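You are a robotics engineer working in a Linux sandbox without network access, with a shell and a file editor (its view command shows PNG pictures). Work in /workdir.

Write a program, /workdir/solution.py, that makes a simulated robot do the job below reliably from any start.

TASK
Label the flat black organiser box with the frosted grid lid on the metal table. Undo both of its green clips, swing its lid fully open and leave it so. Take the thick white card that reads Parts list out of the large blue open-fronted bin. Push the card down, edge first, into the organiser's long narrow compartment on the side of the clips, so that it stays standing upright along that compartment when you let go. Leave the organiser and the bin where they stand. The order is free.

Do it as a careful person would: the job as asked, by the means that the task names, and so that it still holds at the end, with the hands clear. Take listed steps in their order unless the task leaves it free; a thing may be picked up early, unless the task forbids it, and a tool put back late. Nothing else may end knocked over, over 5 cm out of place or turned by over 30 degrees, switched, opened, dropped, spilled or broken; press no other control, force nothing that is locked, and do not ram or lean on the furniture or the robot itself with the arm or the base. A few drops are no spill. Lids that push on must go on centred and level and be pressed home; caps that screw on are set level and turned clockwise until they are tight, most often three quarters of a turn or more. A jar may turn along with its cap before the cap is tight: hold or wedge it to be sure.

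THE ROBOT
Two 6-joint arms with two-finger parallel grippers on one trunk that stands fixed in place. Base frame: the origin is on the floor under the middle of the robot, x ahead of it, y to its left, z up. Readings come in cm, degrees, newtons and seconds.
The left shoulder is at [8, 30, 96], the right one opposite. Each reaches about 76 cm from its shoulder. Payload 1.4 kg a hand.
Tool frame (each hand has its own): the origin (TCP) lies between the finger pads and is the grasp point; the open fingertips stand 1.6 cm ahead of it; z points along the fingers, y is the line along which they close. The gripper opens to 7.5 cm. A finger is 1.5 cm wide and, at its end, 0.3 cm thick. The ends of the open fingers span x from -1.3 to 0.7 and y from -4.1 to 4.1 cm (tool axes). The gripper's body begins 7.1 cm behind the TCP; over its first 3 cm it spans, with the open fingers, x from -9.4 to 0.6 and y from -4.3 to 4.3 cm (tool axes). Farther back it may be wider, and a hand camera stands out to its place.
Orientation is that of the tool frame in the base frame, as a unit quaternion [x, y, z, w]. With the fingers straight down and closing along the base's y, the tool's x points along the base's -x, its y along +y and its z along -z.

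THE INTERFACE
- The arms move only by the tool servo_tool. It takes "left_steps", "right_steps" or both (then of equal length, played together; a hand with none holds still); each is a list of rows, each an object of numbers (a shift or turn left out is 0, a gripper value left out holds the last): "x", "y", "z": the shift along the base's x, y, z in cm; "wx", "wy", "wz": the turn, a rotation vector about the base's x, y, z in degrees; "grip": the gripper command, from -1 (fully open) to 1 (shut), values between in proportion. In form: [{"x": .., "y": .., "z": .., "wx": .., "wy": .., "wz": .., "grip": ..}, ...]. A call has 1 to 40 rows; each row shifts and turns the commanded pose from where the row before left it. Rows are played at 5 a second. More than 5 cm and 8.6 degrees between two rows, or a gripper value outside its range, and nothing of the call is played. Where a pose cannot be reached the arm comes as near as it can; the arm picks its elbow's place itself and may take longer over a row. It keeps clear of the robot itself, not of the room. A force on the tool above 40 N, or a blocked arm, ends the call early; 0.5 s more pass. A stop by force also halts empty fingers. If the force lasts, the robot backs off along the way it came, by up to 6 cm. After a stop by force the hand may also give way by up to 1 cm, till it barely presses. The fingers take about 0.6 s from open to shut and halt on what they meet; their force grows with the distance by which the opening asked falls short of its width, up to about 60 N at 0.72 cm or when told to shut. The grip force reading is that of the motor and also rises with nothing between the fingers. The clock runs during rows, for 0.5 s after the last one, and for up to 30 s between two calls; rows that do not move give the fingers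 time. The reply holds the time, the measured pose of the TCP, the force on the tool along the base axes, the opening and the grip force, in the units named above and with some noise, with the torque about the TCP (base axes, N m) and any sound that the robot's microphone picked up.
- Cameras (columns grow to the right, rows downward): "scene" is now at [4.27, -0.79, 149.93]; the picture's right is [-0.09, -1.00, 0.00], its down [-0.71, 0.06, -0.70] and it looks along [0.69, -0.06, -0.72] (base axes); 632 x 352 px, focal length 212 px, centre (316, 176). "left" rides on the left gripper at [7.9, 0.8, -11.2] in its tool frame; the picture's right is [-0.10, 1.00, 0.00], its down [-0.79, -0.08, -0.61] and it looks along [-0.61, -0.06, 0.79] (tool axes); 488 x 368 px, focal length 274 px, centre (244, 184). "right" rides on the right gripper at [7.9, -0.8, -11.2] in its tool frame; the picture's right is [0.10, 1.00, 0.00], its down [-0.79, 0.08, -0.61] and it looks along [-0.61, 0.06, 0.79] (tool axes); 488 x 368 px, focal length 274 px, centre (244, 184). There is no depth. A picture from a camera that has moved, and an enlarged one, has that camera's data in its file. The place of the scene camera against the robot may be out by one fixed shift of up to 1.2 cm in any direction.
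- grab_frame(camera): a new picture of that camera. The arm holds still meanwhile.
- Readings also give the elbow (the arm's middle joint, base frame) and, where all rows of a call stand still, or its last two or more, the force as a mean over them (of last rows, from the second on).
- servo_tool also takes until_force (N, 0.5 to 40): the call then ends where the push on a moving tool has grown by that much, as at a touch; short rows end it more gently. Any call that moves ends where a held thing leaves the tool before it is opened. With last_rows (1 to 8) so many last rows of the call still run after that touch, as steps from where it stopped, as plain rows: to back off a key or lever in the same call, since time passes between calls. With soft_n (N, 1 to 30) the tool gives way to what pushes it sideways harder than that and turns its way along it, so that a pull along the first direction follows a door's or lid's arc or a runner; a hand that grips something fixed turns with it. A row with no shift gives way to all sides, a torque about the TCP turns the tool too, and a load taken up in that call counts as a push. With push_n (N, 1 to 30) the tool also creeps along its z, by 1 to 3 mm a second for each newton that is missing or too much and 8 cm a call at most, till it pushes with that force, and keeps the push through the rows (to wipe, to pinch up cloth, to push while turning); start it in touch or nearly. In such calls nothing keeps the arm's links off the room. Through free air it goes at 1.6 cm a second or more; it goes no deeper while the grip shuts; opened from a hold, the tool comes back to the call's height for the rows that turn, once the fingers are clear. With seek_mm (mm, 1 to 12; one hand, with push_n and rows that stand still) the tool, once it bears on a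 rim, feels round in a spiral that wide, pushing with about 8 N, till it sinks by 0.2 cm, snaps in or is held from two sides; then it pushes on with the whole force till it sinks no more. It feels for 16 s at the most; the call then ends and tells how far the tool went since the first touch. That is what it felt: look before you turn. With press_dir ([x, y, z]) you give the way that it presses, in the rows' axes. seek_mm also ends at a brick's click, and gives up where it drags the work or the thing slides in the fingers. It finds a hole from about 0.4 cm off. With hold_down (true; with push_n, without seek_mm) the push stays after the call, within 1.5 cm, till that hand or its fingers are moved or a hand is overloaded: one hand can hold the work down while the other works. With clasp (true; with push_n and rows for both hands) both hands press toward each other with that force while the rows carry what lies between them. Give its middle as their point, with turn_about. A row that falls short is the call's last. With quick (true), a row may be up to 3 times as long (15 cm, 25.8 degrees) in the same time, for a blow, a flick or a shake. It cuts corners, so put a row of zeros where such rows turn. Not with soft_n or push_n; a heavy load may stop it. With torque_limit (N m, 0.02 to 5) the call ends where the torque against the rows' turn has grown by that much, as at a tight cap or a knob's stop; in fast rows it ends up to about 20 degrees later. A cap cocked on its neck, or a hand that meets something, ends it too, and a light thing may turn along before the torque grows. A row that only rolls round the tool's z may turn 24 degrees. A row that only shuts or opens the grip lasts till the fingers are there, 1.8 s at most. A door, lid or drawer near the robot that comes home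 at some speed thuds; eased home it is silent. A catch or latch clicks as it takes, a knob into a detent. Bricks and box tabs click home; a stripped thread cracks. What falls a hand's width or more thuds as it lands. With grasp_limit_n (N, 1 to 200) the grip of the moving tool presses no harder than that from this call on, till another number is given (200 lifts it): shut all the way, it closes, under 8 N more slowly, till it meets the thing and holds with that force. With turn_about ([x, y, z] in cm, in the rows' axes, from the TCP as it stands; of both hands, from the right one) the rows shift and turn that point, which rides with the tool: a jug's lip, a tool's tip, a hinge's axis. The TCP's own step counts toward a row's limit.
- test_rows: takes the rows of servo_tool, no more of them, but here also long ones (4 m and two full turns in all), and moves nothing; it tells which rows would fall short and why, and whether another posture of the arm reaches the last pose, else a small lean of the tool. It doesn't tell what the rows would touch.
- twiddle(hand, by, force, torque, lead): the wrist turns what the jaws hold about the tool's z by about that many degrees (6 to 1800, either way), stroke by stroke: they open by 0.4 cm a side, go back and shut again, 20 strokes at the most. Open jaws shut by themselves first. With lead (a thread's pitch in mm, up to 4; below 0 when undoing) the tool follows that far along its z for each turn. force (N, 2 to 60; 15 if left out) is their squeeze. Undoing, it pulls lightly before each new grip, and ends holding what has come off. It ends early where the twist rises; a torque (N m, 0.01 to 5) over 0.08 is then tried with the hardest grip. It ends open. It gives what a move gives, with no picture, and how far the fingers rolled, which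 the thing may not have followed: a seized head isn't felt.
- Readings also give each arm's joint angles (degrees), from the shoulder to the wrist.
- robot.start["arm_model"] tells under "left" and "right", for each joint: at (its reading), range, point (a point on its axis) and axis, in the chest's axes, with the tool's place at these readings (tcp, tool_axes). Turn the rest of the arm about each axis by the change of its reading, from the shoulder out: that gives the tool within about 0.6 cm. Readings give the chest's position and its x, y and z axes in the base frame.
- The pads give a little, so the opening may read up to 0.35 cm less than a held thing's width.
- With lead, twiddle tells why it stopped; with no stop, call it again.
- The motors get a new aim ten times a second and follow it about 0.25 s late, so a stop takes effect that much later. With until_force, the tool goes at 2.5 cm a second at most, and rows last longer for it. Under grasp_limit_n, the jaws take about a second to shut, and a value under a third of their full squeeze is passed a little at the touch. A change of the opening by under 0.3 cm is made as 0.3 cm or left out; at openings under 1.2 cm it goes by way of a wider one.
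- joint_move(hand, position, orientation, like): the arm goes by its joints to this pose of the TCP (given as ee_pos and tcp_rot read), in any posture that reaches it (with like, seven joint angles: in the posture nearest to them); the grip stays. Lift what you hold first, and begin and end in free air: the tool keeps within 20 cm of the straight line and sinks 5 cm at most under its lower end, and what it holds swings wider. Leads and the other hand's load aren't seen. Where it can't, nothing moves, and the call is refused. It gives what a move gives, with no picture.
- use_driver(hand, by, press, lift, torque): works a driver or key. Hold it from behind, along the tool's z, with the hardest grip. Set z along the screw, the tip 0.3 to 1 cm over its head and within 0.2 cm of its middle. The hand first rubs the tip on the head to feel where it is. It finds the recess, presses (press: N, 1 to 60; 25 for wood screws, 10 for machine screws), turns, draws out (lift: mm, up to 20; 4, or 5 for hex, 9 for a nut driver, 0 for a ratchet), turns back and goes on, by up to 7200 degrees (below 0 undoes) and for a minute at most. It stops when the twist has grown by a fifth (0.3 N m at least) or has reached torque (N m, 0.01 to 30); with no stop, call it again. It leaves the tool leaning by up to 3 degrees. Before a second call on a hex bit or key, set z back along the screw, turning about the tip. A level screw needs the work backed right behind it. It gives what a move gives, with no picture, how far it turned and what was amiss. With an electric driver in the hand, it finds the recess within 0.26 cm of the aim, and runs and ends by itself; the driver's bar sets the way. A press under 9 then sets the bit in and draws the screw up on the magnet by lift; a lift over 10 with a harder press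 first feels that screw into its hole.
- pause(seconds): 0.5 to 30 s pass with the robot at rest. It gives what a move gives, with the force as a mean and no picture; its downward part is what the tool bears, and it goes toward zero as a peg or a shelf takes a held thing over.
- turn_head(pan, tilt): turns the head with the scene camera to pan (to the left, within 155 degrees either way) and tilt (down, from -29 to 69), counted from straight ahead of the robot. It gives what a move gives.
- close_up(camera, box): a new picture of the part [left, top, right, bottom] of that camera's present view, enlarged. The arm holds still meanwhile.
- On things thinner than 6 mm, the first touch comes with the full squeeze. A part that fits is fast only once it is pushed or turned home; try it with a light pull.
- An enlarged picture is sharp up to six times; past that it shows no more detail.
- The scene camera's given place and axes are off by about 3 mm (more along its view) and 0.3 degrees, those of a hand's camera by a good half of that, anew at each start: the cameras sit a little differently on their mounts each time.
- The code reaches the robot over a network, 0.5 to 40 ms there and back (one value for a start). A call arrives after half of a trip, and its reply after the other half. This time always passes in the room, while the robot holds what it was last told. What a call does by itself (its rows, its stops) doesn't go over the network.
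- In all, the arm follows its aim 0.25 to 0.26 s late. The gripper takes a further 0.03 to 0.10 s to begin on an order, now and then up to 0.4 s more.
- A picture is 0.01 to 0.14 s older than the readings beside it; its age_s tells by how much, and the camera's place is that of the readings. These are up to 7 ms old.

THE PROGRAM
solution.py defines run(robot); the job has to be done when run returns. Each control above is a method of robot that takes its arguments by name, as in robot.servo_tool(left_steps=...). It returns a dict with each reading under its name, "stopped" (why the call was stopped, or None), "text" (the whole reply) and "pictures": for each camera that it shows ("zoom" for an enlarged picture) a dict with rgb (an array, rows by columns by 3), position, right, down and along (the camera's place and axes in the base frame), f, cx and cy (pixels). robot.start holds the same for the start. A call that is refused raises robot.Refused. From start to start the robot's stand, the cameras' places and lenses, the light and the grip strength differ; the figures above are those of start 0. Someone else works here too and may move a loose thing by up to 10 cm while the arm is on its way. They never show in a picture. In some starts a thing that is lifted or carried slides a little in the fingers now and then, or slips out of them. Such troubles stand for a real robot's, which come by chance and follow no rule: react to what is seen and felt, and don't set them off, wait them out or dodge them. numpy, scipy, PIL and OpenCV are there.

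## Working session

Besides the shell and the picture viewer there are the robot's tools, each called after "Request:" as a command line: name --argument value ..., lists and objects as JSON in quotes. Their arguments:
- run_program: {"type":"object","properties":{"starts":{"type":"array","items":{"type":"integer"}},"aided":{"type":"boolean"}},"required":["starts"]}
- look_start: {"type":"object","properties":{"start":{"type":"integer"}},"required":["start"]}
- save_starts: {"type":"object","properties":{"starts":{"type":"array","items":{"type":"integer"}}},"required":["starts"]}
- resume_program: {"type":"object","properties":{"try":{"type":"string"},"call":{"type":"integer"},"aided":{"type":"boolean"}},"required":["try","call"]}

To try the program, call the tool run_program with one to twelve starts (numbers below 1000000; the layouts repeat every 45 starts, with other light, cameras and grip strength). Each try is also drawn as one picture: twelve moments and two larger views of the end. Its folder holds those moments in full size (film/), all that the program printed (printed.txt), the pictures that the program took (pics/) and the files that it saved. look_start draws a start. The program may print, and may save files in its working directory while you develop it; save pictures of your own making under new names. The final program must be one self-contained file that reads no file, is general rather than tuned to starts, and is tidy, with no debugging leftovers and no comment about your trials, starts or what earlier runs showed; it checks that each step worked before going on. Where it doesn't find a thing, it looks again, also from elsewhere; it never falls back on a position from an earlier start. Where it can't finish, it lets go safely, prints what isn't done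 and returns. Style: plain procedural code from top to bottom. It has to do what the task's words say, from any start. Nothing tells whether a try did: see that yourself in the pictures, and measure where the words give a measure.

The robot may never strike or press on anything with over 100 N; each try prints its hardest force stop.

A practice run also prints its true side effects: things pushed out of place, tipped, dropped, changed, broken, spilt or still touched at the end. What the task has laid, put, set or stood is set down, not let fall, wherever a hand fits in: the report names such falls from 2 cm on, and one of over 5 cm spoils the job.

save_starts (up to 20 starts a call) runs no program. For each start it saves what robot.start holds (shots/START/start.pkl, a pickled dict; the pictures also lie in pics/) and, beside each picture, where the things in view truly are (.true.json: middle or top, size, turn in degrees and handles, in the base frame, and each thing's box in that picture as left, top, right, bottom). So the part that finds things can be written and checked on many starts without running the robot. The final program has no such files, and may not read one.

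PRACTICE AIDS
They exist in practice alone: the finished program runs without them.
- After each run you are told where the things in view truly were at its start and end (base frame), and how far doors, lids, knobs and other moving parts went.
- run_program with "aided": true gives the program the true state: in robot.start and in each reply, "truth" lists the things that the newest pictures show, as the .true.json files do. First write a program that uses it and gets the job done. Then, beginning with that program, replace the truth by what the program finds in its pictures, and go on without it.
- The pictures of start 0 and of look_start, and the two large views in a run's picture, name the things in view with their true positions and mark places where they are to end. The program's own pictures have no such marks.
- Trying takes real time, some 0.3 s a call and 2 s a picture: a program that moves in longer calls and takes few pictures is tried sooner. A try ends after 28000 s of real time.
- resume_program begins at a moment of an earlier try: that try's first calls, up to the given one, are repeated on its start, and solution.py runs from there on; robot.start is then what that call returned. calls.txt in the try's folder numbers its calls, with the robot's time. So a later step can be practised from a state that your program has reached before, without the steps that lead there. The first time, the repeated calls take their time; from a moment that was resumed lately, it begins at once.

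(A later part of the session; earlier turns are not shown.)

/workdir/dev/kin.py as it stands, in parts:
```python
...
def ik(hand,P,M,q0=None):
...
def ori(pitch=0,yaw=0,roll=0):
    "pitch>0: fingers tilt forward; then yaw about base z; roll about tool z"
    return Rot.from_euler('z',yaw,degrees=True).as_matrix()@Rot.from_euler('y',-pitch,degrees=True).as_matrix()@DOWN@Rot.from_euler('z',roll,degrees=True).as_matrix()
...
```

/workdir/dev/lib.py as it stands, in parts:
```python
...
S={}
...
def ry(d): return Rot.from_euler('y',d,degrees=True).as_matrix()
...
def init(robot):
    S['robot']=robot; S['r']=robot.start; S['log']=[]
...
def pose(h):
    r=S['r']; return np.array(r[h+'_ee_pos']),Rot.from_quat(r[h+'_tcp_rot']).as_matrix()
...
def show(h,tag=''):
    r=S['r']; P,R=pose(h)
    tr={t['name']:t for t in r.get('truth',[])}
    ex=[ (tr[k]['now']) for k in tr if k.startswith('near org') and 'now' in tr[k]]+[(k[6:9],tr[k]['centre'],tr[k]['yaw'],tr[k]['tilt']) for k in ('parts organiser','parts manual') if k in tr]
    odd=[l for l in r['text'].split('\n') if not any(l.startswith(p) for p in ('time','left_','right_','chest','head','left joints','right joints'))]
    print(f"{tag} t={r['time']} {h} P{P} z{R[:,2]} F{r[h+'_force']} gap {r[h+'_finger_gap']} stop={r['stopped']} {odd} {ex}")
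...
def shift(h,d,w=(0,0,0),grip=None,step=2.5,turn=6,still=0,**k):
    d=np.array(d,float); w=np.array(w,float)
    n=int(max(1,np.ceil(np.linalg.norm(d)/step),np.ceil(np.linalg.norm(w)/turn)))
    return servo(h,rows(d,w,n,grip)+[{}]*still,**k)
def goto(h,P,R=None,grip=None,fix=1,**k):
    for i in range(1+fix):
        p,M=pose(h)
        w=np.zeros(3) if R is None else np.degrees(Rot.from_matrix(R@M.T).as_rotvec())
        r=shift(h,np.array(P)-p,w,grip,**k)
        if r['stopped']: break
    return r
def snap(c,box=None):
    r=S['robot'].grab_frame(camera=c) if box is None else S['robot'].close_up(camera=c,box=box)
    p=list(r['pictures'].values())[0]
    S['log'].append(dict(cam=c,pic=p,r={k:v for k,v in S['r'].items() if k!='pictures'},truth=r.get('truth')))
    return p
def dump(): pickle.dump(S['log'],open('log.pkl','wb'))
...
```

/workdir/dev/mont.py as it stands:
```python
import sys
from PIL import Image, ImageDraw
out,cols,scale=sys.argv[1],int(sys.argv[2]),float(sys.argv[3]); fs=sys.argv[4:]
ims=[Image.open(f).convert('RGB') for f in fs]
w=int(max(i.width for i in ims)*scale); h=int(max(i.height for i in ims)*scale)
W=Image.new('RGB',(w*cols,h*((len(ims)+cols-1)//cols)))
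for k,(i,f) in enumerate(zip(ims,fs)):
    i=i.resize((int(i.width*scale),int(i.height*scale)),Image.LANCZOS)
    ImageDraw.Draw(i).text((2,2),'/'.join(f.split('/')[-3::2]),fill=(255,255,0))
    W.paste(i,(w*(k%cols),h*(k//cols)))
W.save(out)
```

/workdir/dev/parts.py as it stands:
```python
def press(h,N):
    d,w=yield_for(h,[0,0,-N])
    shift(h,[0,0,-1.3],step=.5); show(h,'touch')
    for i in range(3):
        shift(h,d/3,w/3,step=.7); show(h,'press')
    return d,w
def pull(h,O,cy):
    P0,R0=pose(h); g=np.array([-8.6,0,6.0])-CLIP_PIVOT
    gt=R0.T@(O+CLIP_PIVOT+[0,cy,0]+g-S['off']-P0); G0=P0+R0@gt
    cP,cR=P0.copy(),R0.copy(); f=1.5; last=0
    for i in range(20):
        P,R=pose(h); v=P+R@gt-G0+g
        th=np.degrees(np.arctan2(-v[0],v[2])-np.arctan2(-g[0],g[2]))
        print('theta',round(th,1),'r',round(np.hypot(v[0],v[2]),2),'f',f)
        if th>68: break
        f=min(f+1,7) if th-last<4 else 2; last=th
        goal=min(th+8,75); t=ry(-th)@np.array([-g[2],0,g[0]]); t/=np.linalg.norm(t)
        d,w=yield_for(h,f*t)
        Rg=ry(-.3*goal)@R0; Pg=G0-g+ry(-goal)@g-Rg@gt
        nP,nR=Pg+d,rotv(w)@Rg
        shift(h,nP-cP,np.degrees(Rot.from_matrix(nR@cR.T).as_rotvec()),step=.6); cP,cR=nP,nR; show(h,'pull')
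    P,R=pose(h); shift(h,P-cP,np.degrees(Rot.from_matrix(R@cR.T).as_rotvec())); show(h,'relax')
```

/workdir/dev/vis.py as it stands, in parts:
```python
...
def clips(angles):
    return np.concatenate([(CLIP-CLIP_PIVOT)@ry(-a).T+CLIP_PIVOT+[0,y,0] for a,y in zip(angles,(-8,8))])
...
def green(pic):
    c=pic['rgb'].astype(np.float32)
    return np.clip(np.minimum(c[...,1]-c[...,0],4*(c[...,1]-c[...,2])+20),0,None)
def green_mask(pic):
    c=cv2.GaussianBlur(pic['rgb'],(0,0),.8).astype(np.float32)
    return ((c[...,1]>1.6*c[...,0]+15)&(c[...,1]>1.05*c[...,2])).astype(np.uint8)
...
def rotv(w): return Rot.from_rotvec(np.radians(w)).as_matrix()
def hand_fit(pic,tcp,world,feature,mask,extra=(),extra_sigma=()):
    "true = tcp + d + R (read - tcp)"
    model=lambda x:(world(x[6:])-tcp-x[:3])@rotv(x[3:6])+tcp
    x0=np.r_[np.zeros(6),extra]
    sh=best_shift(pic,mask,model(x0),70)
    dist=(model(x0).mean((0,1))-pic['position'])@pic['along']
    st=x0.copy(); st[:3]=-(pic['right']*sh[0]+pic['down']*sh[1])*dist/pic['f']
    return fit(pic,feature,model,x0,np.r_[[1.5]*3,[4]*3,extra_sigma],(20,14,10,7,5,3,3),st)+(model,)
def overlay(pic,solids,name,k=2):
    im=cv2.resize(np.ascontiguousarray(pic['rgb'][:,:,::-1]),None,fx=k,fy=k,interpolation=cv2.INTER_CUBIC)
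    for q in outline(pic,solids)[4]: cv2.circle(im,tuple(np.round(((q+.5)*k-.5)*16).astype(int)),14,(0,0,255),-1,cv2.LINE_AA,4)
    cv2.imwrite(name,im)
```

View /workdir/tmp/a.png

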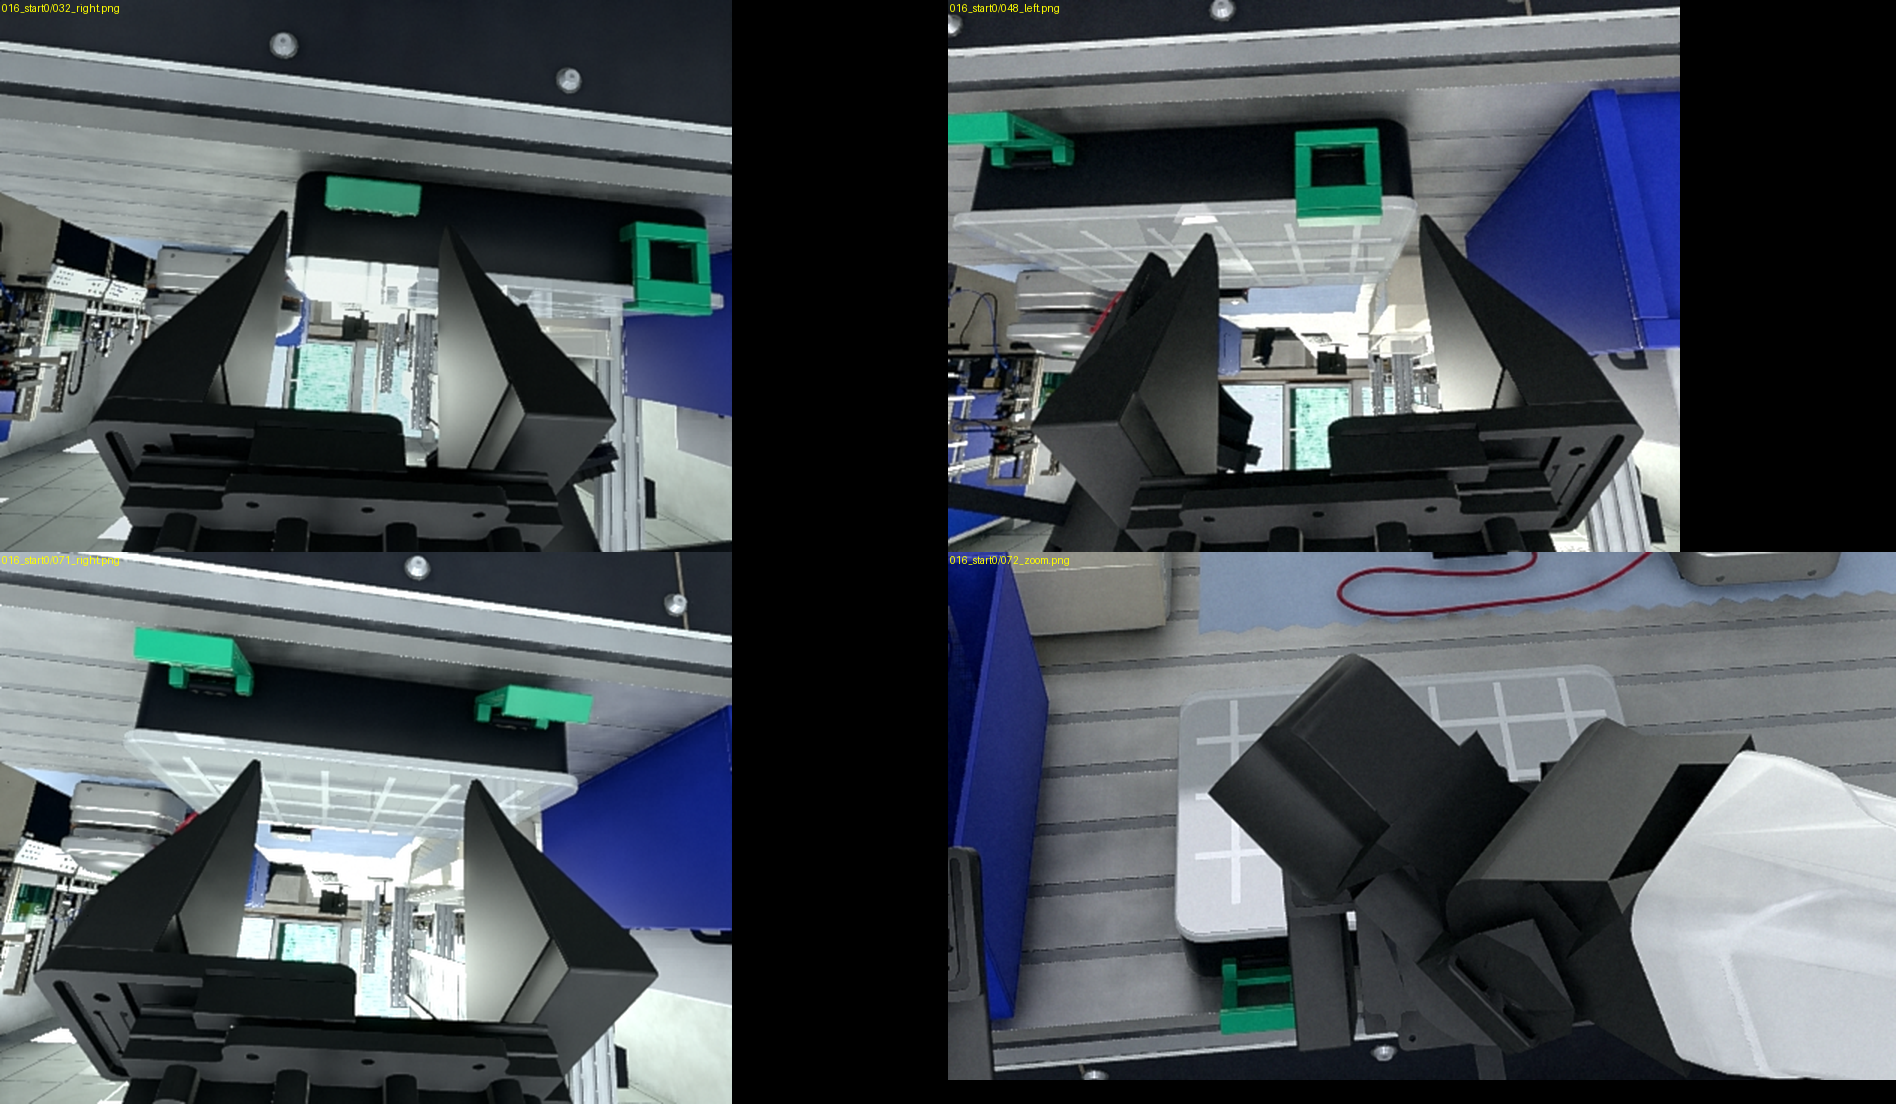

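```bash
cd /workdir/dev; cat > k4.py <<'E'
from kin import *
np.set_printoptions(precision=0,suppress=True,linewidth=150)
for O in ((49,-5),(54,-15),(59,-10),(49,-10)):
  O=np.array([*O,85.])
  for yaw in (0,25):
    for pit in (40,55,70,80,90):
        R=ori(pit,yaw); out=[]
        for th,r in ((-3,17),(-3,15.2),(20,14),(50,13),(80,13),(105,13)):
            t=np.radians(th); tip=O+[7.4-r*np.cos(t),0,5.3+r*np.sin(t)]
            q,e=ik('right',tip-1.6*R[:,2],R); out.append(round(e,1))
            if th==-3: q0=q
        print(O,yaw,pit,out,q0)
E
python3 k4.py
```

```text
[49. -5. 85.] 0 40 [np.float64(0.0), np.float64(0.0), np.float64(0.0), np.float64(0.0), np.float64(0.0), np.float64(1.7)] [ 43.  16.   0. 108.  24. 116.  35.]
[49. -5. 85.] 0 55 [np.float64(0.0), np.float64(0.0), np.float64(0.0), np.float64(0.0), np.float64(0.0), np.float64(0.0)] [ 48.  11.   0. 124.   1. 127.  32.]
[49. -5. 85.] 0 70 [np.float64(0.0), np.float64(0.0), np.float64(0.0), np.float64(0.0), np.float64(0.0), np.float64(0.0)] [ 52.  13.   0. 137. -29. 138.  24.]
[49. -5. 85.] 0 80 [np.float64(0.0), np.float64(0.0), np.float64(0.0), np.float64(0.0), np.float64(0.0), np.float64(0.0)] [ 54.  20.   0. 143. -56. 143.  14.]
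[49. -5. 85.] 0 90 [np.float64(0.2), np.float64(0.1), np.float64(0.0), np.float64(0.0), np.float64(0.0), np.float64(0.0)] [ 56.  32.   0. 146. -88. 146.   0.]
[49. -5. 85.] 25 40 [np.float64(0.0), np.float64(0.0), np.float64(0.0), np.float64(0.0), np.float64(0.0), np.float64(0.9)] [ 38.  11.   0. 116.  14.  98.  10.]
[49. -5. 85.] 25 55 [np.float64(0.0), np.float64(0.0), np.float64(0.0), np.float64(0.0), np.float64(0.0), np.float64(0.0)] [ 39.   5.   0. 133. -13. 102.   8.]
[49. -5. 85.] 25 70 [np.float64(0.0), np.float64(0.0), np.float64(0.0), np.float64(0.0), np.float64(0.0), np.float64(0.0)] [ 41.   7.   0. 148. -44. 105.   6.]
[49. -5. 85.] 25 80 [np.float64(0.0), np.float64(0.0), np.float64(0.0), np.float64(0.0), np.float64(0.0), np.float64(0.0)] [ 42.  16.   0. 155. -70. 107.   3.]
[49. -5. 85.] 25 90 [np.float64(1.3), np.float64(1.1), np.float64(0.0), np.float64(0.0), np.float64(0.0), np.float64(0.0)] [ 43.  24.   0. 157. -88. 108.   1.]
[ 54. -15.  85.] 0 40 [np.float64(0.0), np.float64(0.0), np.float64(0.0), np.float64(0.0), np.float64(0.0), np.float64(1.9)] [ 25.  12.   0. 114.  17. 106.  20.]
[ 54. -15.  85.] 0 55 [np.float64(0.0), np.float64(0.0), np.float64(0.0), np.float64(0.0), np.float64(0.0), np.float64(0.0)] [ 28.   6.   0. 131.  -9. 113.  17.]
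[ 54. -15.  85.] 0 70 [np.float64(0.0), np.float64(0.0), np.float64(0.0), np.float64(0.0), np.float64(0.0), np.float64(0.0)] [ 31.   8.   0. 146. -41. 119.  12.]
[ 54. -15.  85.] 0 80 [np.float64(0.0), np.float64(0.0), np.float64(0.0), np.float64(0.0), np.float64(0.0), np.float64(0.0)] [ 33.  16.   0. 152. -67. 122.   6.]
[ 54. -15.  85.] 0 90 [np.float64(1.1), np.float64(0.8), np.float64(0.0), np.float64(0.0), np.float64(0.0), np.float64(0.0)] [ 34.  26.   0. 154. -88. 124.   1.]
[ 54. -15.  85.] 25 40 [np.float64(0.0), np.float64(0.0), np.float64(0.0), np.float64(0.0), np.float64(0.0), np.float64(1.7)] [ 19.  10.   0. 117.  13.  86.  -4.]
[ 54. -15.  85.] 25 55 [np.float64(0.0), np.float64(0.0), np.float64(0.0), np.float64(0.0), np.float64(0.0), np.float64(0.0)] [ 19.   4.   0. 135. -14.  85.  -4.]
[ 54. -15.  85.] 25 70 [np.float64(0.0), np.float64(0.0), np.float64(0.0), np.float64(0.0), np.float64(0.0), np.float64(0.0)] [ 18.   6.   0. 149. -45.  83.  -2.]
[ 54. -15.  85.] 25 80 [np.float64(0.0), np.float64(0.0), np.float64(0.0), np.float64(0.0), np.float64(0.0), np.float64(0.0)] [ 17.  15.   0. 156. -71.  83.  -1.]
[ 54. -15.  85.] 25 90 [np.float64(1.5), np.float64(1.2), np.float64(0.0), np.float64(0.0), np.float64(0.0), np.float64(0.0)] [ 17.  23.   0. 158. -88.  82.  -0.]
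[ 59. -10.  85.] 0 40 [np.float64(0.0), np.float64(0.0), np.float64(0.0), np.float64(0.0), np.float64(2.6), np.float64(5.3)] [ 28.  26.   0.  95.  22. 108.  23.]
[ 59. -10.  85.] 0 55 [np.float64(0.0), np.float64(0.0), np.float64(0.0), np.float64(0.0), np.float64(0.0), np.float64(1.3)] [ 31.  20.   0. 114.  -4. 115.  19.]
[ 59. -10.  85.] 0 70 [np.float64(0.0), np.float64(0.0), np.float64(0.0), np.float64(0.0), np.float64(0.0), np.float64(0.0)] [ 34.  20.   0. 129. -35. 122.  13.]
[ 59. -10.  85.] 0 80 [np.float64(0.0), np.float64(0.0), np.float64(0.0), np.float64(0.0), np.float64(0.0), np.float64(0.0)] [ 35.  26.   0. 135. -59. 125.   7.]
[ 59. -10.  85.] 0 90 [np.float64(0.0), np.float64(0.0), np.float64(0.0), np.float64(0.0), np.float64(0.0), np.float64(0.0)] [ 37.  35.   0. 138. -83. 127.   0.]
[ 59. -10.  85.] 25 40 [np.float64(0.0), np.float64(0.0), np.float64(0.0), np.float64(0.0), np.float64(2.2), np.float64(5.0)] [24. 23.  0. 99. 17. 89. -1.]
[ 59. -10.  85.] 25 55 [np.float64(0.0), np.float64(0.0), np.float64(0.0), np.float64(0.0), np.float64(0.0), np.float64(0.8)] [ 23.  17.   0. 119. -11.  89.  -1.]
[ 59. -10.  85.] 25 70 [np.float64(0.0), np.float64(0.0), np.float64(0.0), np.float64(0.0), np.float64(0.0), np.float64(0.0)] [ 23.  18.   0. 134. -42.  88.  -1.]
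[ 59. -10.  85.] 25 80 [np.float64(0.0), np.float64(0.0), np.float64(0.0), np.float64(0.0), np.float64(0.0), np.float64(0.0)] [ 23.  23.   0. 141. -64.  88.  -0.]
[ 59. -10.  85.] 25 90 [np.float64(0.3), np.float64(0.0), np.float64(0.0), np.float64(0.0), np.float64(0.0), np.float64(0.0)] [ 23.  33.   0. 144. -87.  88.   0.]
[ 49. -10.  85.] 0 40 [np.float64(0.0), np.float64(0.0), np.float64(0.0), np.float64(0.0), np.float64(0.0), np.float64(0.4)] [ 37.   9.   0. 117.  20. 113.  30.]
[ 49. -10.  85.] 0 55 [np.float64(0.0), np.float64(0.0), np.float64(0.0), np.float64(0.0), np.float64(0.0), np.float64(0.0)] [ 41.   4.   0. 133.  -4. 123.  27.]
[ 49. -10.  85.] 0 70 [np.float64(0.0), np.float64(0.0), np.float64(0.0), np.float64(0.0), np.float64(0.0), np.float64(0.0)] [ 46.   6.   0. 146. -35. 132.  19.]
[ 49. -10.  85.] 0 80 [np.float64(0.0), np.float64(0.0), np.float64(0.0), np.float64(0.0), np.float64(0.0), np.float64(0.0)] [ 48.  15.   0. 153. -63. 137.  11.]
[ 49. -10.  85.] 0 90 [np.float64(0.9), np.float64(0.7), np.float64(0.0), np.float64(0.0), np.float64(0.0), np.float64(0.0)] [ 50.  26.   0. 155. -88. 140.   2.]
[ 49. -10.  85.] 25 40 [np.float64(0.0), np.float64(0.0), np.float64(0.0), np.float64(0.0), np.float64(0.0), np.float64(0.0)] [ 31.   5.   0. 123.  12.  94.   4.]
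[ 49. -10.  85.] 25 55 [np.float64(0.0), np.float64(0.0), np.float64(0.0), np.float64(0.0), np.float64(0.0), np.float64(0.0)] [ 32.  -1.   0. 140. -14.  95.   4.]
[ 49. -10.  85.] 25 70 [np.float64(0.0), np.float64(0.0), np.float64(0.0), np.float64(0.0), np.float64(0.0), np.float64(0.0)] [ 32.   1.   0. 155. -46.  97.   3.]
[ 49. -10.  85.] 25 80 [np.float64(0.0), np.float64(0.0), np.float64(0.0), np.float64(0.0), np.float64(0.0), np.float64(0.0)] [ 33.  11.   0. 162. -73.  98.   1.]
[ 49. -10.  85.] 25 90 [np.float64(1.8), np.float64(1.6), np.float64(0.0), np.float64(0.0), np.float64(0.0), np.float64(0.0)] [ 33.  19.   0. 163. -88.  98.   1.]
```

```bash
cd /workdir; cat > dev/e5.py <<'E'
def run(robot):
    init(robot); O=np.array([49,-5,85.]); h='right'
    goto('left',[28,25,103],ori(40),fix=0)
    R0=ori(75,0,-90); print(R0)
    tip=np.array([-.3,3.75*np.sign(-R0[2,1]),1.6])
    goto(h,O+[-16,0,10],ori(60,0,-45),fix=0); show(h)
    goto(h,O+[-11,0,3.8]-R0@tip,R0); show(h); print(S['r']['right_joint angles'])
    pic=snap(h); x,q,n,model=hand_fit(pic,pose(h)[0],lambda e:clips(e)+O,green(pic),green_mask(pic),(73,70),(5,5)); print(x,q,n)
    overlay(pic,model(x),'o1.png')
    R=rotv(x[3:6]).T@R0
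    T=lambda p:O+p-R0@tip-x[:3]
    goto(h,T([-9,0,3.8]),R); show(h)
    goto(h,T([-7.5,0,3.8]),R,step=.5); show(h); snap(h)
    shift(h,[0,0,1.5],step=.5); show(h)
    shift(h,[.2,0,1.5],step=.5); show(h); snap(h)
    for th in (10,20,35,50,65,80,90,97):
        t=np.radians(th); goto(h,T(np.array([7.4,0,5.3])+ry(th)@[-13.3,0,-.3]),R,fix=0,step=1); show(h,str(th))
        if th in (50,97): snap(h)
    shift(h,[-5,0,0]); show(h)
    snap('scene',[245,135,390,245])
    dump()
E
cat dev/lib.py dev/vis.py dev/parts.py dev/e5.py > solution.py
```

```text
(no output)
```

Request:
resume_program --try "016_start0" --call 58 --aided true

```text
start 0: the program ran to its end; ended at 87 s after 25 calls; force stops 0; side effects: none; picture: runs/017_start0/film.png
truly, at the start (base frame, cm): near organiser front clip middle [40.7, -13.0, 89.3], turned to 0.0 degrees (shut 0.0, open 75.0); near organiser rear clip middle [40.7, 3.0, 89.3], turned to 0.0 degrees (shut 0.0, open 75.0); near organiser lid middle [48.6, -5.0, 90.4], turned to -0.0 degrees (shut 0.0, open 105.0); parts manual middle [51.0, 18.9, 93.6], turned -90.0 degrees; stacking bin middle [51.0, 27.0, 91.2], turned -90.0 degrees; parts organiser middle [49.0, -5.0, 87.5], turned 0.0 degrees; front pull cord middle [68.7, -12.5, 86.1]; lid pull block middle [73.5, -11.2, 86.8], turned -90.0 degrees; waffle iron lid middle [79.5, -29.6, 92.5], turned to -0.0 degrees (shut 0.0, open 100.0); waffle iron middle [79.9, -29.6, 87.7], turned -90.0 degrees; rear pull cord middle [75.5, -11.0, 86.2]; browning dial middle [80.5, -29.6, 95.4], turned to 0.0 degrees (shut 0.0, open 240.0); paper towel middle [82.8, -29.0, 85.0], its own corners [[65.8, -18.0, 85.0], [65.8, -40.0, 85.0], [99.8, -40.0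, 85.0], [99.8, -18.0, 85.0]], 100% lying open; round flask middle [71.8, 44.5, 91.8], turned -90.0 degrees; control cabinet door middle [38.0, 42.1, 47.0], turned to 0.0 degrees (shut 0.0, open 115.0)
truly, at the end (base frame, cm): near organiser front clip middle [39.3, -13.0, 87.1], turned to 73.6 degrees (shut 0.0, open 75.0); near organiser rear clip middle [39.2, 3.0, 87.4], turned to 66.1 degrees (shut 0.0, open 75.0); near organiser lid middle [57.4, -5.0, 98.0], turned to 96.0 degrees (shut 0.0, open 105.0); parts manual middle [51.0, 18.9, 93.6], turned -90.0 degrees; near organiser compartment top [45.4, -5.0, 85.4], turned 0.0 degrees; parts organiser middle [49.1, -5.0, 87.5], turned 0.0 degrees; stacking bin middle [51.0, 27.0, 91.2], turned -90.0 degrees; front pull cord middle [68.7, -12.5, 86.1]; lid pull block middle [73.5, -11.2, 86.8], turned -90.0 degrees; rear pull cord middle [75.5, -11.0, 86.2]; browning dial middle [80.5, -29.6, 95.4], turned to 0.0 degrees (shut 0.0, open 240.0); waffle iron lid middle [79.5, -29.6, 92.5], turned to -0.0 degrees (shut 0.0, open 100.0); batter tub middle [80.8, 13.7, 89.5], turned -90.0 degrees; paper towel middle [85.4, -6.9, 85.1], its own corners [[66.0, 6.6, 85.2], [66.0, -20.4, 85.1], [104.9, -20.3, 85.0], [104.6, 6.6, 85.4]], 100% lying open; waffle iron middle [79.9, -29.6, 87.7], turned -90.0 degrees; paper towel middle [82.8, -29.0, 85.0], its own corners [[65.8, -18.0, 85.0], [65.8, -40.0, 85.0], [99.8, -40.0, 85.0], [99.8, -18.0, 85.0]], 100% lying open
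truly, parts that move: near organiser front clip turns from 0 (shut) to 75 (open) degrees: 0 at the start, 0 to 73.6 on the way, 73.6 at the end; near organiser rear clip turns from 0 (shut) to 75 (open) degrees: 0 at the start, 0 to 66.1 on the way, 66.1 at the end; near organiser lid turns from 0 (shut) to 105 (open) degrees: -0 at the start, -0 to 96 on the way, 96 at the end; waffle iron lid turns from 0 (shut) to 100 (open) degrees: -0 at the start, -0 to -0 on the way, -0 at the end; browning dial turns from 0 (shut) to 240 (open) degrees: 0 at the start, 0 to 0 on the way, 0 at the end; control cabinet door turns from 0 (shut) to 115 (open) degrees: 0 at the start, 0 to 0 on the way, 0 at the end
 z[ 0.96 -0.02 -0.27] F[0.2, 0.5, -0.8] gap 7.51 stop=None [] [73.4, 65.9, -0.0, ('org', [49.0, -5.0, 87.5], 0.0, 0), ('man', [51.0, 18.9, 93.6], -90.0, 0)]
 t=74.4 right P[40.92 -5.54 93.01] z[ 0.96 -0.02 -0.27] F[-1.6, -2.7, 2.5] gap 7.51 stop=None [] [73.4, 65.9, -0.0, ('org', [49.0, -5.0, 87.5], 0.0, 0), ('man', [51.0, 18.9, 93.6], -90.0, 0)]
 t=75.5 right P[41.01 -5.51 93.92] z[ 0.96 -0.02 -0.28] F[0.9, 1.3, -4.5] gap 7.51 stop=None [] [73.4, 65.9, -0.0, ('org', [49.0, -5.0, 87.5], 0.0, 0), ('man', [51.0, 18.9, 93.6], -90.0, 0)]
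 t=76.8 right P[41.07 -5.57 95.2 ] z[ 0.96 -0.02 -0.28] F[-1.0, -0.1, -3.5] gap 7.51 stop=None [] [73.4, 65.9, 3.9, ('org', [49.0, -5.0, 87.5], 0.0, 0), ('man', [51.0, 18.9, 93.6], -90.0, 0)]
10 t=78.0 right P[42.79 -5.7  96.62] z[ 0.96 -0.03 -0.28] F[-0.3, -0.1, -3.6] gap 7.51 stop=None [] [73.4, 66.0, 10.5, ('org', [49.1, -5.0, 87.5], 0.0, 0), ('man', [51.0, 18.9, 93.6], -90.0, 0)]
20 t=79.1 right P[43.25 -5.52 98.69] z[ 0.96 -0.02 -0.28] F[-0.2, -0.1, -3.1] gap 7.51 stop=None [] [73.4, 66.0, 18.9, ('org', [49.1, -5.0, 87.5], 0.0, 0), ('man', [51.0, 18.9, 93.6], -90.0, 0)]
35 t=80.4 right P[ 44.85  -5.42 102.17] z[ 0.96 -0.03 -0.27] F[2.3, 4.0, -2.8] gap 7.51 stop=None [] [73.5, 66.0, 35.4, ('org', [49.1, -5.0, 87.5], 0.0, 0), ('man', [51.0, 18.9, 93.6], -90.0, 0)]
50 t=81.7 right P[ 47.1   -5.51 104.87] z[ 0.97 -0.01 -0.26] F[-1.6, -1.1, -2.3] gap 7.51 stop=None [] [73.5, 66.0, 50.5, ('org', [49.1, -5.0, 87.5], 0.0, 0), ('man', [51.0, 18.9, 93.6], -90.0, 0)]
65 t=83.0 right P[ 49.91  -5.68 107.27] z[ 0.97 -0.01 -0.26] F[-1.5, 0.4, -1.8] gap 7.51 stop=None [] [73.5, 66.1, 65.9, ('org', [49.1, -5.0, 87.5], 0.0, 0), ('man', [51.0, 18.9, 93.6], -90.0, 0)]
80 t=84.3 right P[ 53.29  -5.65 107.81] z[ 0.96 -0.03 -0.27] F[-3.7, -2.6, -1.5] gap 7.51 stop=None [] [73.5, 66.1, 79.7, ('org', [49.1, -5.0, 87.5], 0.0, 0), ('man', [51.0, 18.9, 93.6], -90.0, 0)]
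90 t=85.5 right P[ 55.46  -5.45 107.99] z[ 0.96 -0.02 -0.27] F[-4.4, -3.5, -1.3] gap 7.51 stop=None [] [73.5, 66.1, 88.9, ('org', [49.1, -5.0, 87.5], 0.0, 0), ('man', [51.0, 18.9, 93.6], -90.0, 0)]
97 t=86.4 right P[ 57.12  -5.61 107.83] z[ 0.96 -0.02 -0.27] F[-7.5, -6.3, -1.4] gap 7.51 stop=None [] [73.6, 66.1, 95.9, ('org', [49.1, -5.0, 87.5], 0.0, 0), ('man', [51.0, 18.9, 93.6], -90.0, 0)]
 t=87.3 right P[ 52.72  -5.5  107.4 ] z[ 0.96 -0.02 -0.28] F[3.8, 3.7, 0.3] gap 7.51 stop=None [] [73.6, 66.1, 96.0, ('org', [49.1, -5.0, 87.5], 0.0, 0), ('man', [51.0, 18.9, 93.6], -90.0, 0)]
```

```bash
cd /workdir; head -12 runs/017_start0/printed.txt | cut -c1-200; python3 dev/mont.py tmp/a.png 3 1.2 $(ls runs/017_start0/pics/*.png | grep -v 000_ | tail -6)
```

```text
[[-0.   -0.26  0.97]
 [-1.    0.    0.  ]
 [-0.   -0.97 -0.26]]
 t=67.9 right P[32.95 -4.75 94.96] z[ 0.86  0.01 -0.5 ] F[1.7, 4.8, 0.3] gap 7.51 stop=None [] [73.4, 65.9, -0.0, ('org', [49.0, -5.0, 87.5], 0.0, 0), ('man', [51.0, 18.9, 93.6], -90.0, 0)]
 t=70.7 right P[37.38 -5.61 92.56] z[ 0.96 -0.   -0.26] F[-2.7, -2.4, 1.5] gap 7.51 stop=None [] [73.4, 65.9, -0.0, ('org', [49.0, -5.0, 87.5], 0.0, 0), ('man', [51.0, 18.9, 93.6], -90.0, 0)]
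[62.0, 20.2, 0.0, 136.6, -36.4, 148.5, -63.8]
[-0.04  0.28 -0.28 -1.76 -0.68  1.74 74.76 66.92] 0.8990825688073395 109
 t=72.4 right P[39.58 -5.41 93.33] z[ 0.96 -0.02 -0.27] F[0.2, 0.5, -0.8] gap 7.51 stop=None [] [73.4, 65.9, -0.0, ('org', [49.0, -5.0, 87.5], 0.0, 0), ('man', [51.0, 18.9, 93.6], -90.0, 0)]
 t=74.4 right P[40.92 -5.54 93.01] z[ 0.96 -0.02 -0.27] F[-1.6, -2.7, 2.5] gap 7.51 stop=None [] [73.4, 65.9, -0.0, ('org', [49.0, -5.0, 87.5], 0.0, 0), ('man', [51.0, 18.9, 93.6], -90.0, 0)]
 t=75.5 right P[41.01 -5.51 93.92] z[ 0.96 -0.02 -0.28] F[0.9, 1.3, -4.5] gap 7.51 stop=None [] [73.4, 65.9, -0.0, ('org', [49.0, -5.0, 87.5], 0.0, 0), ('man', [51.0, 18.9, 93.6], -90.0, 0)]
 t=76.8 right P[41.07 -5.57 95.2 ] z[ 0.96 -0.02 -0.28] F[-1.0, -0.1, -3.5] gap 7.51 stop=None [] [73.4, 65.9, 3.9, ('org', [49.0, -5.0, 87.5], 0.0, 0), ('man', [51.0, 18.9, 93.6], -90.0, 0)]
10 t=78.0 right P[42.79 -5.7  96.62] z[ 0.96 -0.03 -0.28] F[-0.3, -0.1, -3.6] gap 7.51 stop=None [] [73.4, 66.0, 10.5, ('org', [49.1, -5.0, 87.5], 0.0, 0), ('man', [51.0, 18.9, 93.6], -90.0, 0)]
```

View /workdir/tmp/a.png

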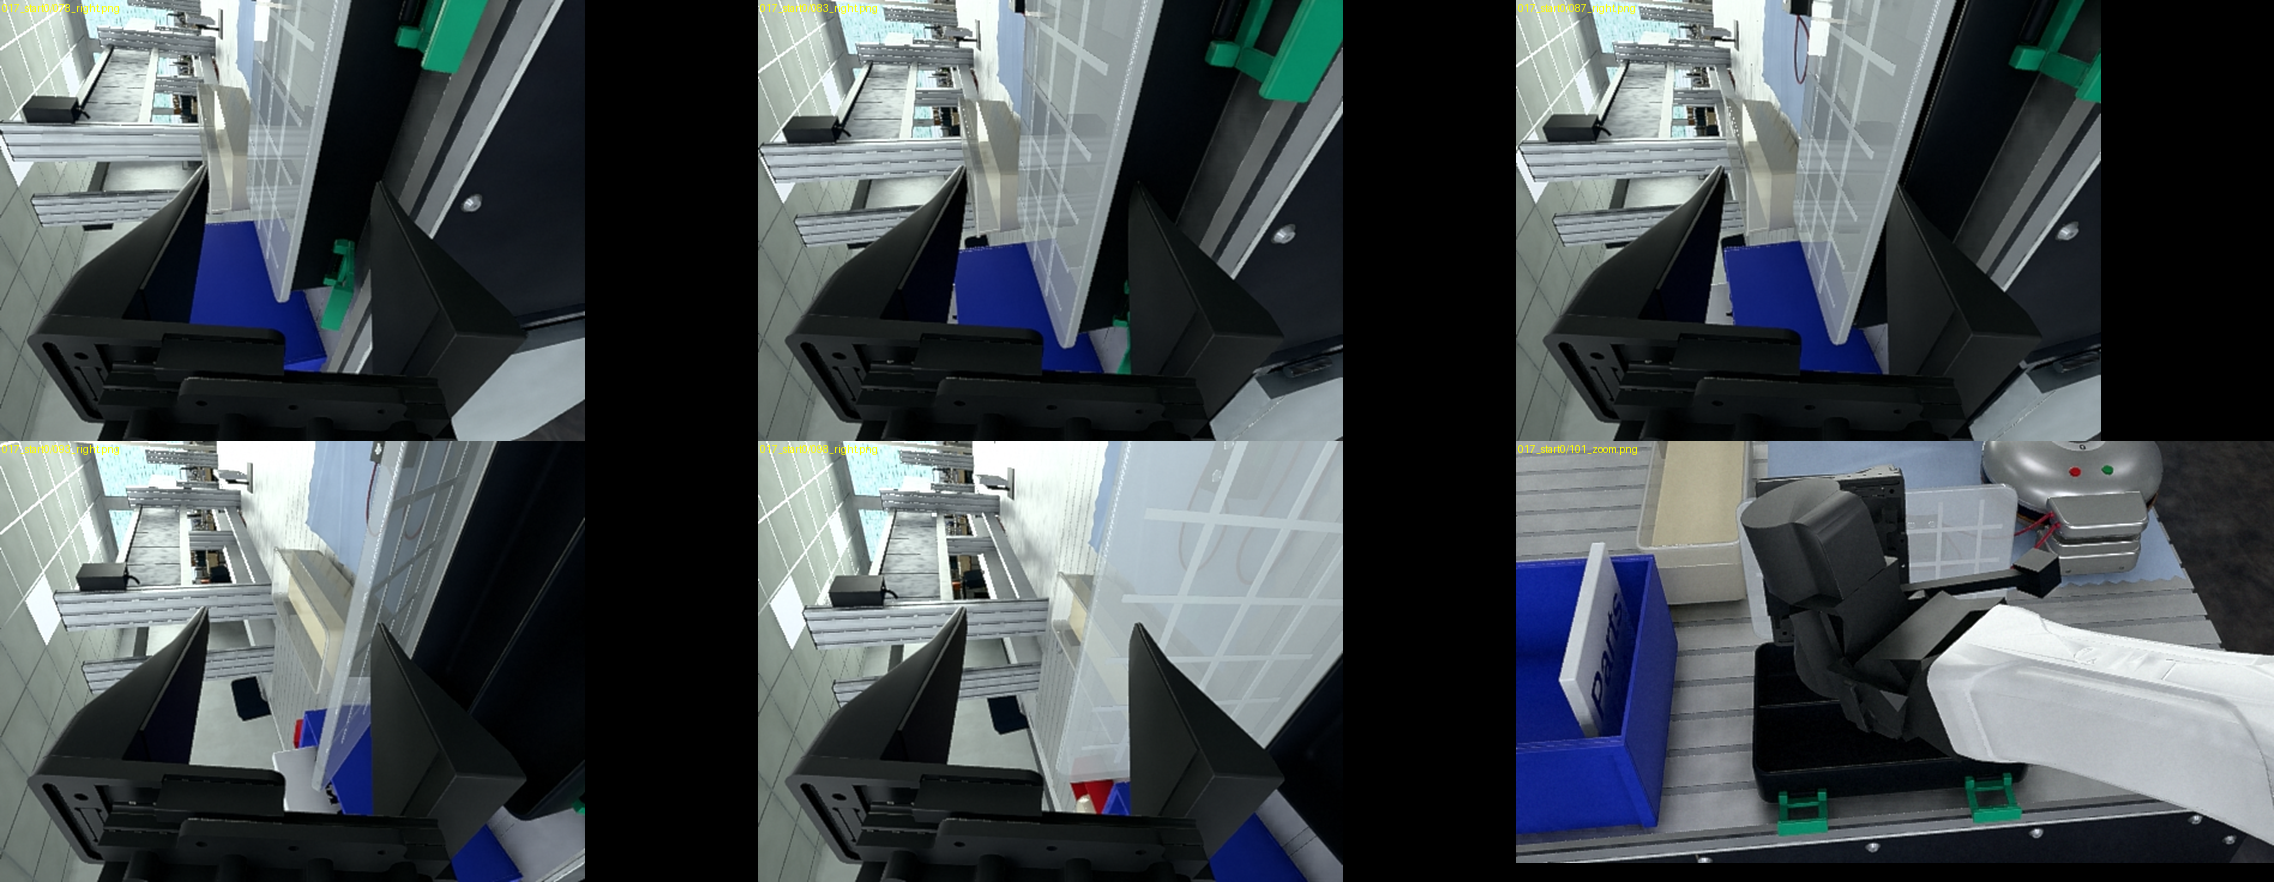

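```bash
cd /workdir; tail -4 runs/017_start0/calls.txt; cat > dev/e6.py <<'E'
def run(robot):
    init(robot); O=np.array([49,-5,85.]); h='right'
    R0=ori(75,0,-90); tip=np.array([-.3,3.75,1.6]); x=np.array([-0.04,0.28,-0.28,-1.76,-0.68,1.74])
    R=rotv(x[3:6]).T@R0
    T=lambda p:O+p-R0@tip-x[:3]
    for th in (97,102,105,108,111,114):
        goto(h,T(np.array([7.4,0,5.3])+ry(th)@[-13.3,0,-.3]),R,fix=0,step=.7); show(h,str(th))
    shift(h,[-2,0,0],step=.5); show(h)
    shift(h,[-10,0,0]); show(h)
    goto(h,[35,-28,100],ori(50),fix=0)
    snap('scene',[245,135,390,245])
    snap('scene',[275,185,360,235])
    goto(h,[46,-8,100],ori(10),fix=0); snap(h)
    goto(h,[44,-20,97],ori(30,80),fix=0); snap(h); show(h)
    dump()
E
cat dev/lib.py dev/vis.py dev/parts.py dev/e6.py > solution.py
```

```text
80 86.4 s servo_tool
81 86.4 s grab_frame
82 87.3 s servo_tool
83 87.3 s close_up
```

Request:
resume_program --try "017_start0" --call 82 --aided true

```text
start 0: the program ran to its end; ended at 106 s after 15 calls; force stops 0; side effects: none; picture: runs/018_start0/film.png
truly, at the start (base frame, cm): near organiser front clip middle [40.7, -13.0, 89.3], turned to 0.0 degrees (shut 0.0, open 75.0); near organiser rear clip middle [40.7, 3.0, 89.3], turned to 0.0 degrees (shut 0.0, open 75.0); near organiser lid middle [48.6, -5.0, 90.4], turned to -0.0 degrees (shut 0.0, open 105.0); parts manual middle [51.0, 18.9, 93.6], turned -90.0 degrees; stacking bin middle [51.0, 27.0, 91.2], turned -90.0 degrees; parts organiser middle [49.0, -5.0, 87.5], turned 0.0 degrees; front pull cord middle [68.7, -12.5, 86.1]; lid pull block middle [73.5, -11.2, 86.8], turned -90.0 degrees; waffle iron lid middle [79.5, -29.6, 92.5], turned to -0.0 degrees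 (shut 0.0, open 100.0); waffle iron middle [79.9, -29.6, 87.7], turned -90.0 degrees; rear pull cord middle [75.5, -11.0, 86.2]; browning dial middle [80.5, -29.6, 95.4], turned to 0.0 degrees (shut 0.0, open 240.0); paper towel middle [82.8, -29.0, 85.0], its own corners [[65.8, -18.0, 85.0], [65.8, -40.0, 85.0], [99.8, -40.0, 85.0], [99.8, -18.0, 85.0]], 100% lying open; round flask middle [71.8, 44.5, 91.8], turned -90.0 degrees; control cabinet door middle [38.0, 42.1, 47.0], turned to 0.0 degrees (shut 0.0, open 115.0)
truly, at the end (base frame, cm): near organiser front clip middle [39.3, -13.1, 87.1], turned to 73.7 degrees (shut 0.0, open 75.0); near organiser rear clip middle [39.3, 2.9, 87.4], turned to 66.2 degrees (shut 0.0, open 75.0); near organiser lid middle [58.7, -5.0, 97.8], turned to 105.0 degrees (shut 0.0, open 105.0); parts manual middle [51.0, 18.9, 93.6], turned -90.0 degrees; near organiser compartment top [45.4, -5.1, 85.4], turned 0.0 degrees; parts organiser middle [49.1, -5.0, 87.5], turned 0.0 degrees; stacking bin middle [51.0, 27.0, 91.2], turned -90.0 degrees; front pull cord middle [68.7, -12.5, 86.1]; lid pull block middle [73.5, -11.2, 86.8], turned -90.0 degrees; rear pull cord middle [75.5, -11.0, 86.2]; waffle iron lid middle [79.5, -29.6, 92.5], turned to -0.0 degrees (shut 0.0, open 100.0); browning dial middle [80.5, -29.6, 95.4], turned to 0.0 degrees (shut 0.0, open 240.0); waffle iron middle [79.9, -29.6, 87.7], turned -90.0 degrees; paper towel middle [82.8, -29.0, 85.0], its own corners [[65.8, -18.0, 85.0], [65.8, -40.0, 85.0], [99.8, -40.0, 85.0], [99.8, -18.0, 85.0]], 100% lying open; paper towel middle [85.4, -6.9, 85.1], its own corners [[66.0, 6.6, 85.2], [66.0, -20.4, 85.1], [104.9, -20.3, 85.0], [104.6, 6.6, 85.4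]], 100% lying open
truly, parts that move: near organiser front clip turns from 0 (shut) to 75 (open) degrees: 0 at the start, 0 to 73.7 on the way, 73.7 at the end; near organiser rear clip turns from 0 (shut) to 75 (open) degrees: 0 at the start, 0 to 66.2 on the way, 66.2 at the end; near organiser lid turns from 0 (shut) to 105 (open) degrees: -0 at the start, -0 to 105 on the way, 105 at the end; waffle iron lid turns from 0 (shut) to 100 (open) degrees: -0 at the start, -0 to -0 on the way, -0 at the end; browning dial turns from 0 (shut) to 240 (open) degrees: 0 at the start, 0 to 0 on the way, 0 at the end; control cabinet door turns from 0 (shut) to 115 (open) degrees: 0 at the start, 0 to 0 on the way, 0 at the end
97 t=89.2 right P[ 56.66  -5.78 108.39] z[ 0.97 -0.02 -0.25] F[-7.7, -6.2, -2.3] gap 7.51 stop=None [] [73.6, 66.1, 96.0, ('org', [49.1, -5.0, 87.5], 0.0, 0), ('man', [51.0, 18.9, 93.6], -90.0, 0)]
102 t=90.3 right P[ 58.52  -5.59 107.75] z[ 0.96 -0.02 -0.27] F[-4.4, -2.0, -0.7] gap 7.51 stop=None [] [73.6, 66.1, 101.9, ('org', [49.1, -5.0, 87.5], 0.0, 0), ('man', [51.0, 18.9, 93.6], -90.0, 0)]
105 t=91.0 right P[ 58.96  -5.56 107.47] z[ 0.96 -0.02 -0.27] F[-8.3, -5.8, -1.9] gap 7.51 stop=None [] [73.6, 66.1, 105.0, ('org', [49.1, -5.0, 87.5], 0.0, 0), ('man', [51.0, 18.9, 93.6], -90.0, 0)]
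108 t=92.0 right P[ 59.46  -5.37 107.52] z[ 0.96 -0.02 -0.27] F[-9.8, -5.7, -2.3] gap 7.51 stop=None [] [73.6, 66.1, 105.0, ('org', [49.1, -5.0, 87.6], 0.0, 1), ('man', [51.0, 18.9, 93.6], -90.0, 0)]
111 t=93.0 right P[ 60.45  -5.62 107.25] z[ 0.96 -0.02 -0.28] F[-7.5, -5.0, -2.0] gap 7.51 stop=None [] [73.6, 66.2, 105.0, ('org', [49.3, -5.0, 88.0], 0.0, 4), ('man', [51.0, 18.9, 93.6], -90.0, 0)]
114 t=93.7 right P[ 60.85  -5.59 106.73] z[ 0.96 -0.03 -0.28] F[-6.9, -3.7, -0.4] gap 7.51 stop=None [] [73.6, 66.2, 105.0, ('org', [49.4, -5.0, 88.2], 0.0, 6), ('man', [51.0, 18.9, 93.6], -90.0, 0)]
 t=95.0 right P[ 59.42  -5.46 105.89] z[ 0.96 -0.02 -0.29] F[5.8, 4.4, 0.0] gap 7.51 stop=None [] [73.7, 66.2, 105.0, ('org', [49.2, -5.0, 87.8], 0.0, 2), ('man', [51.0, 18.9, 93.6], -90.0, 0)]
 t=96.3 right P[ 49.55  -5.77 105.89] z[ 0.96 -0.02 -0.29] F[6.2, 5.8, 0.8] gap 7.51 stop=None [] [73.7, 66.2, 105.0, ('org', [49.1, -5.0, 87.5], 0.0, 0), ('man', [51.0, 18.9, 93.6], -90.0, 0)]
 t=106.0 right P[ 43.99 -19.56  96.65] z[ 0.08  0.48 -0.87] F[1.4, 1.8, 0.9] gap 7.51 stop=None [] [73.7, 66.2, 105.0, ('org', [49.1, -5.0, 87.5], 0.0, 0), ('man', [51.0, 18.9, 93.6], -90.0, 0)]
```

```bash
cd /workdir; python3 dev/mont.py tmp/a.png 2 1.5 $(ls runs/018_start0/pics/*.png | grep -v 000_ | tail -4)
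```

```text
(no output)
```

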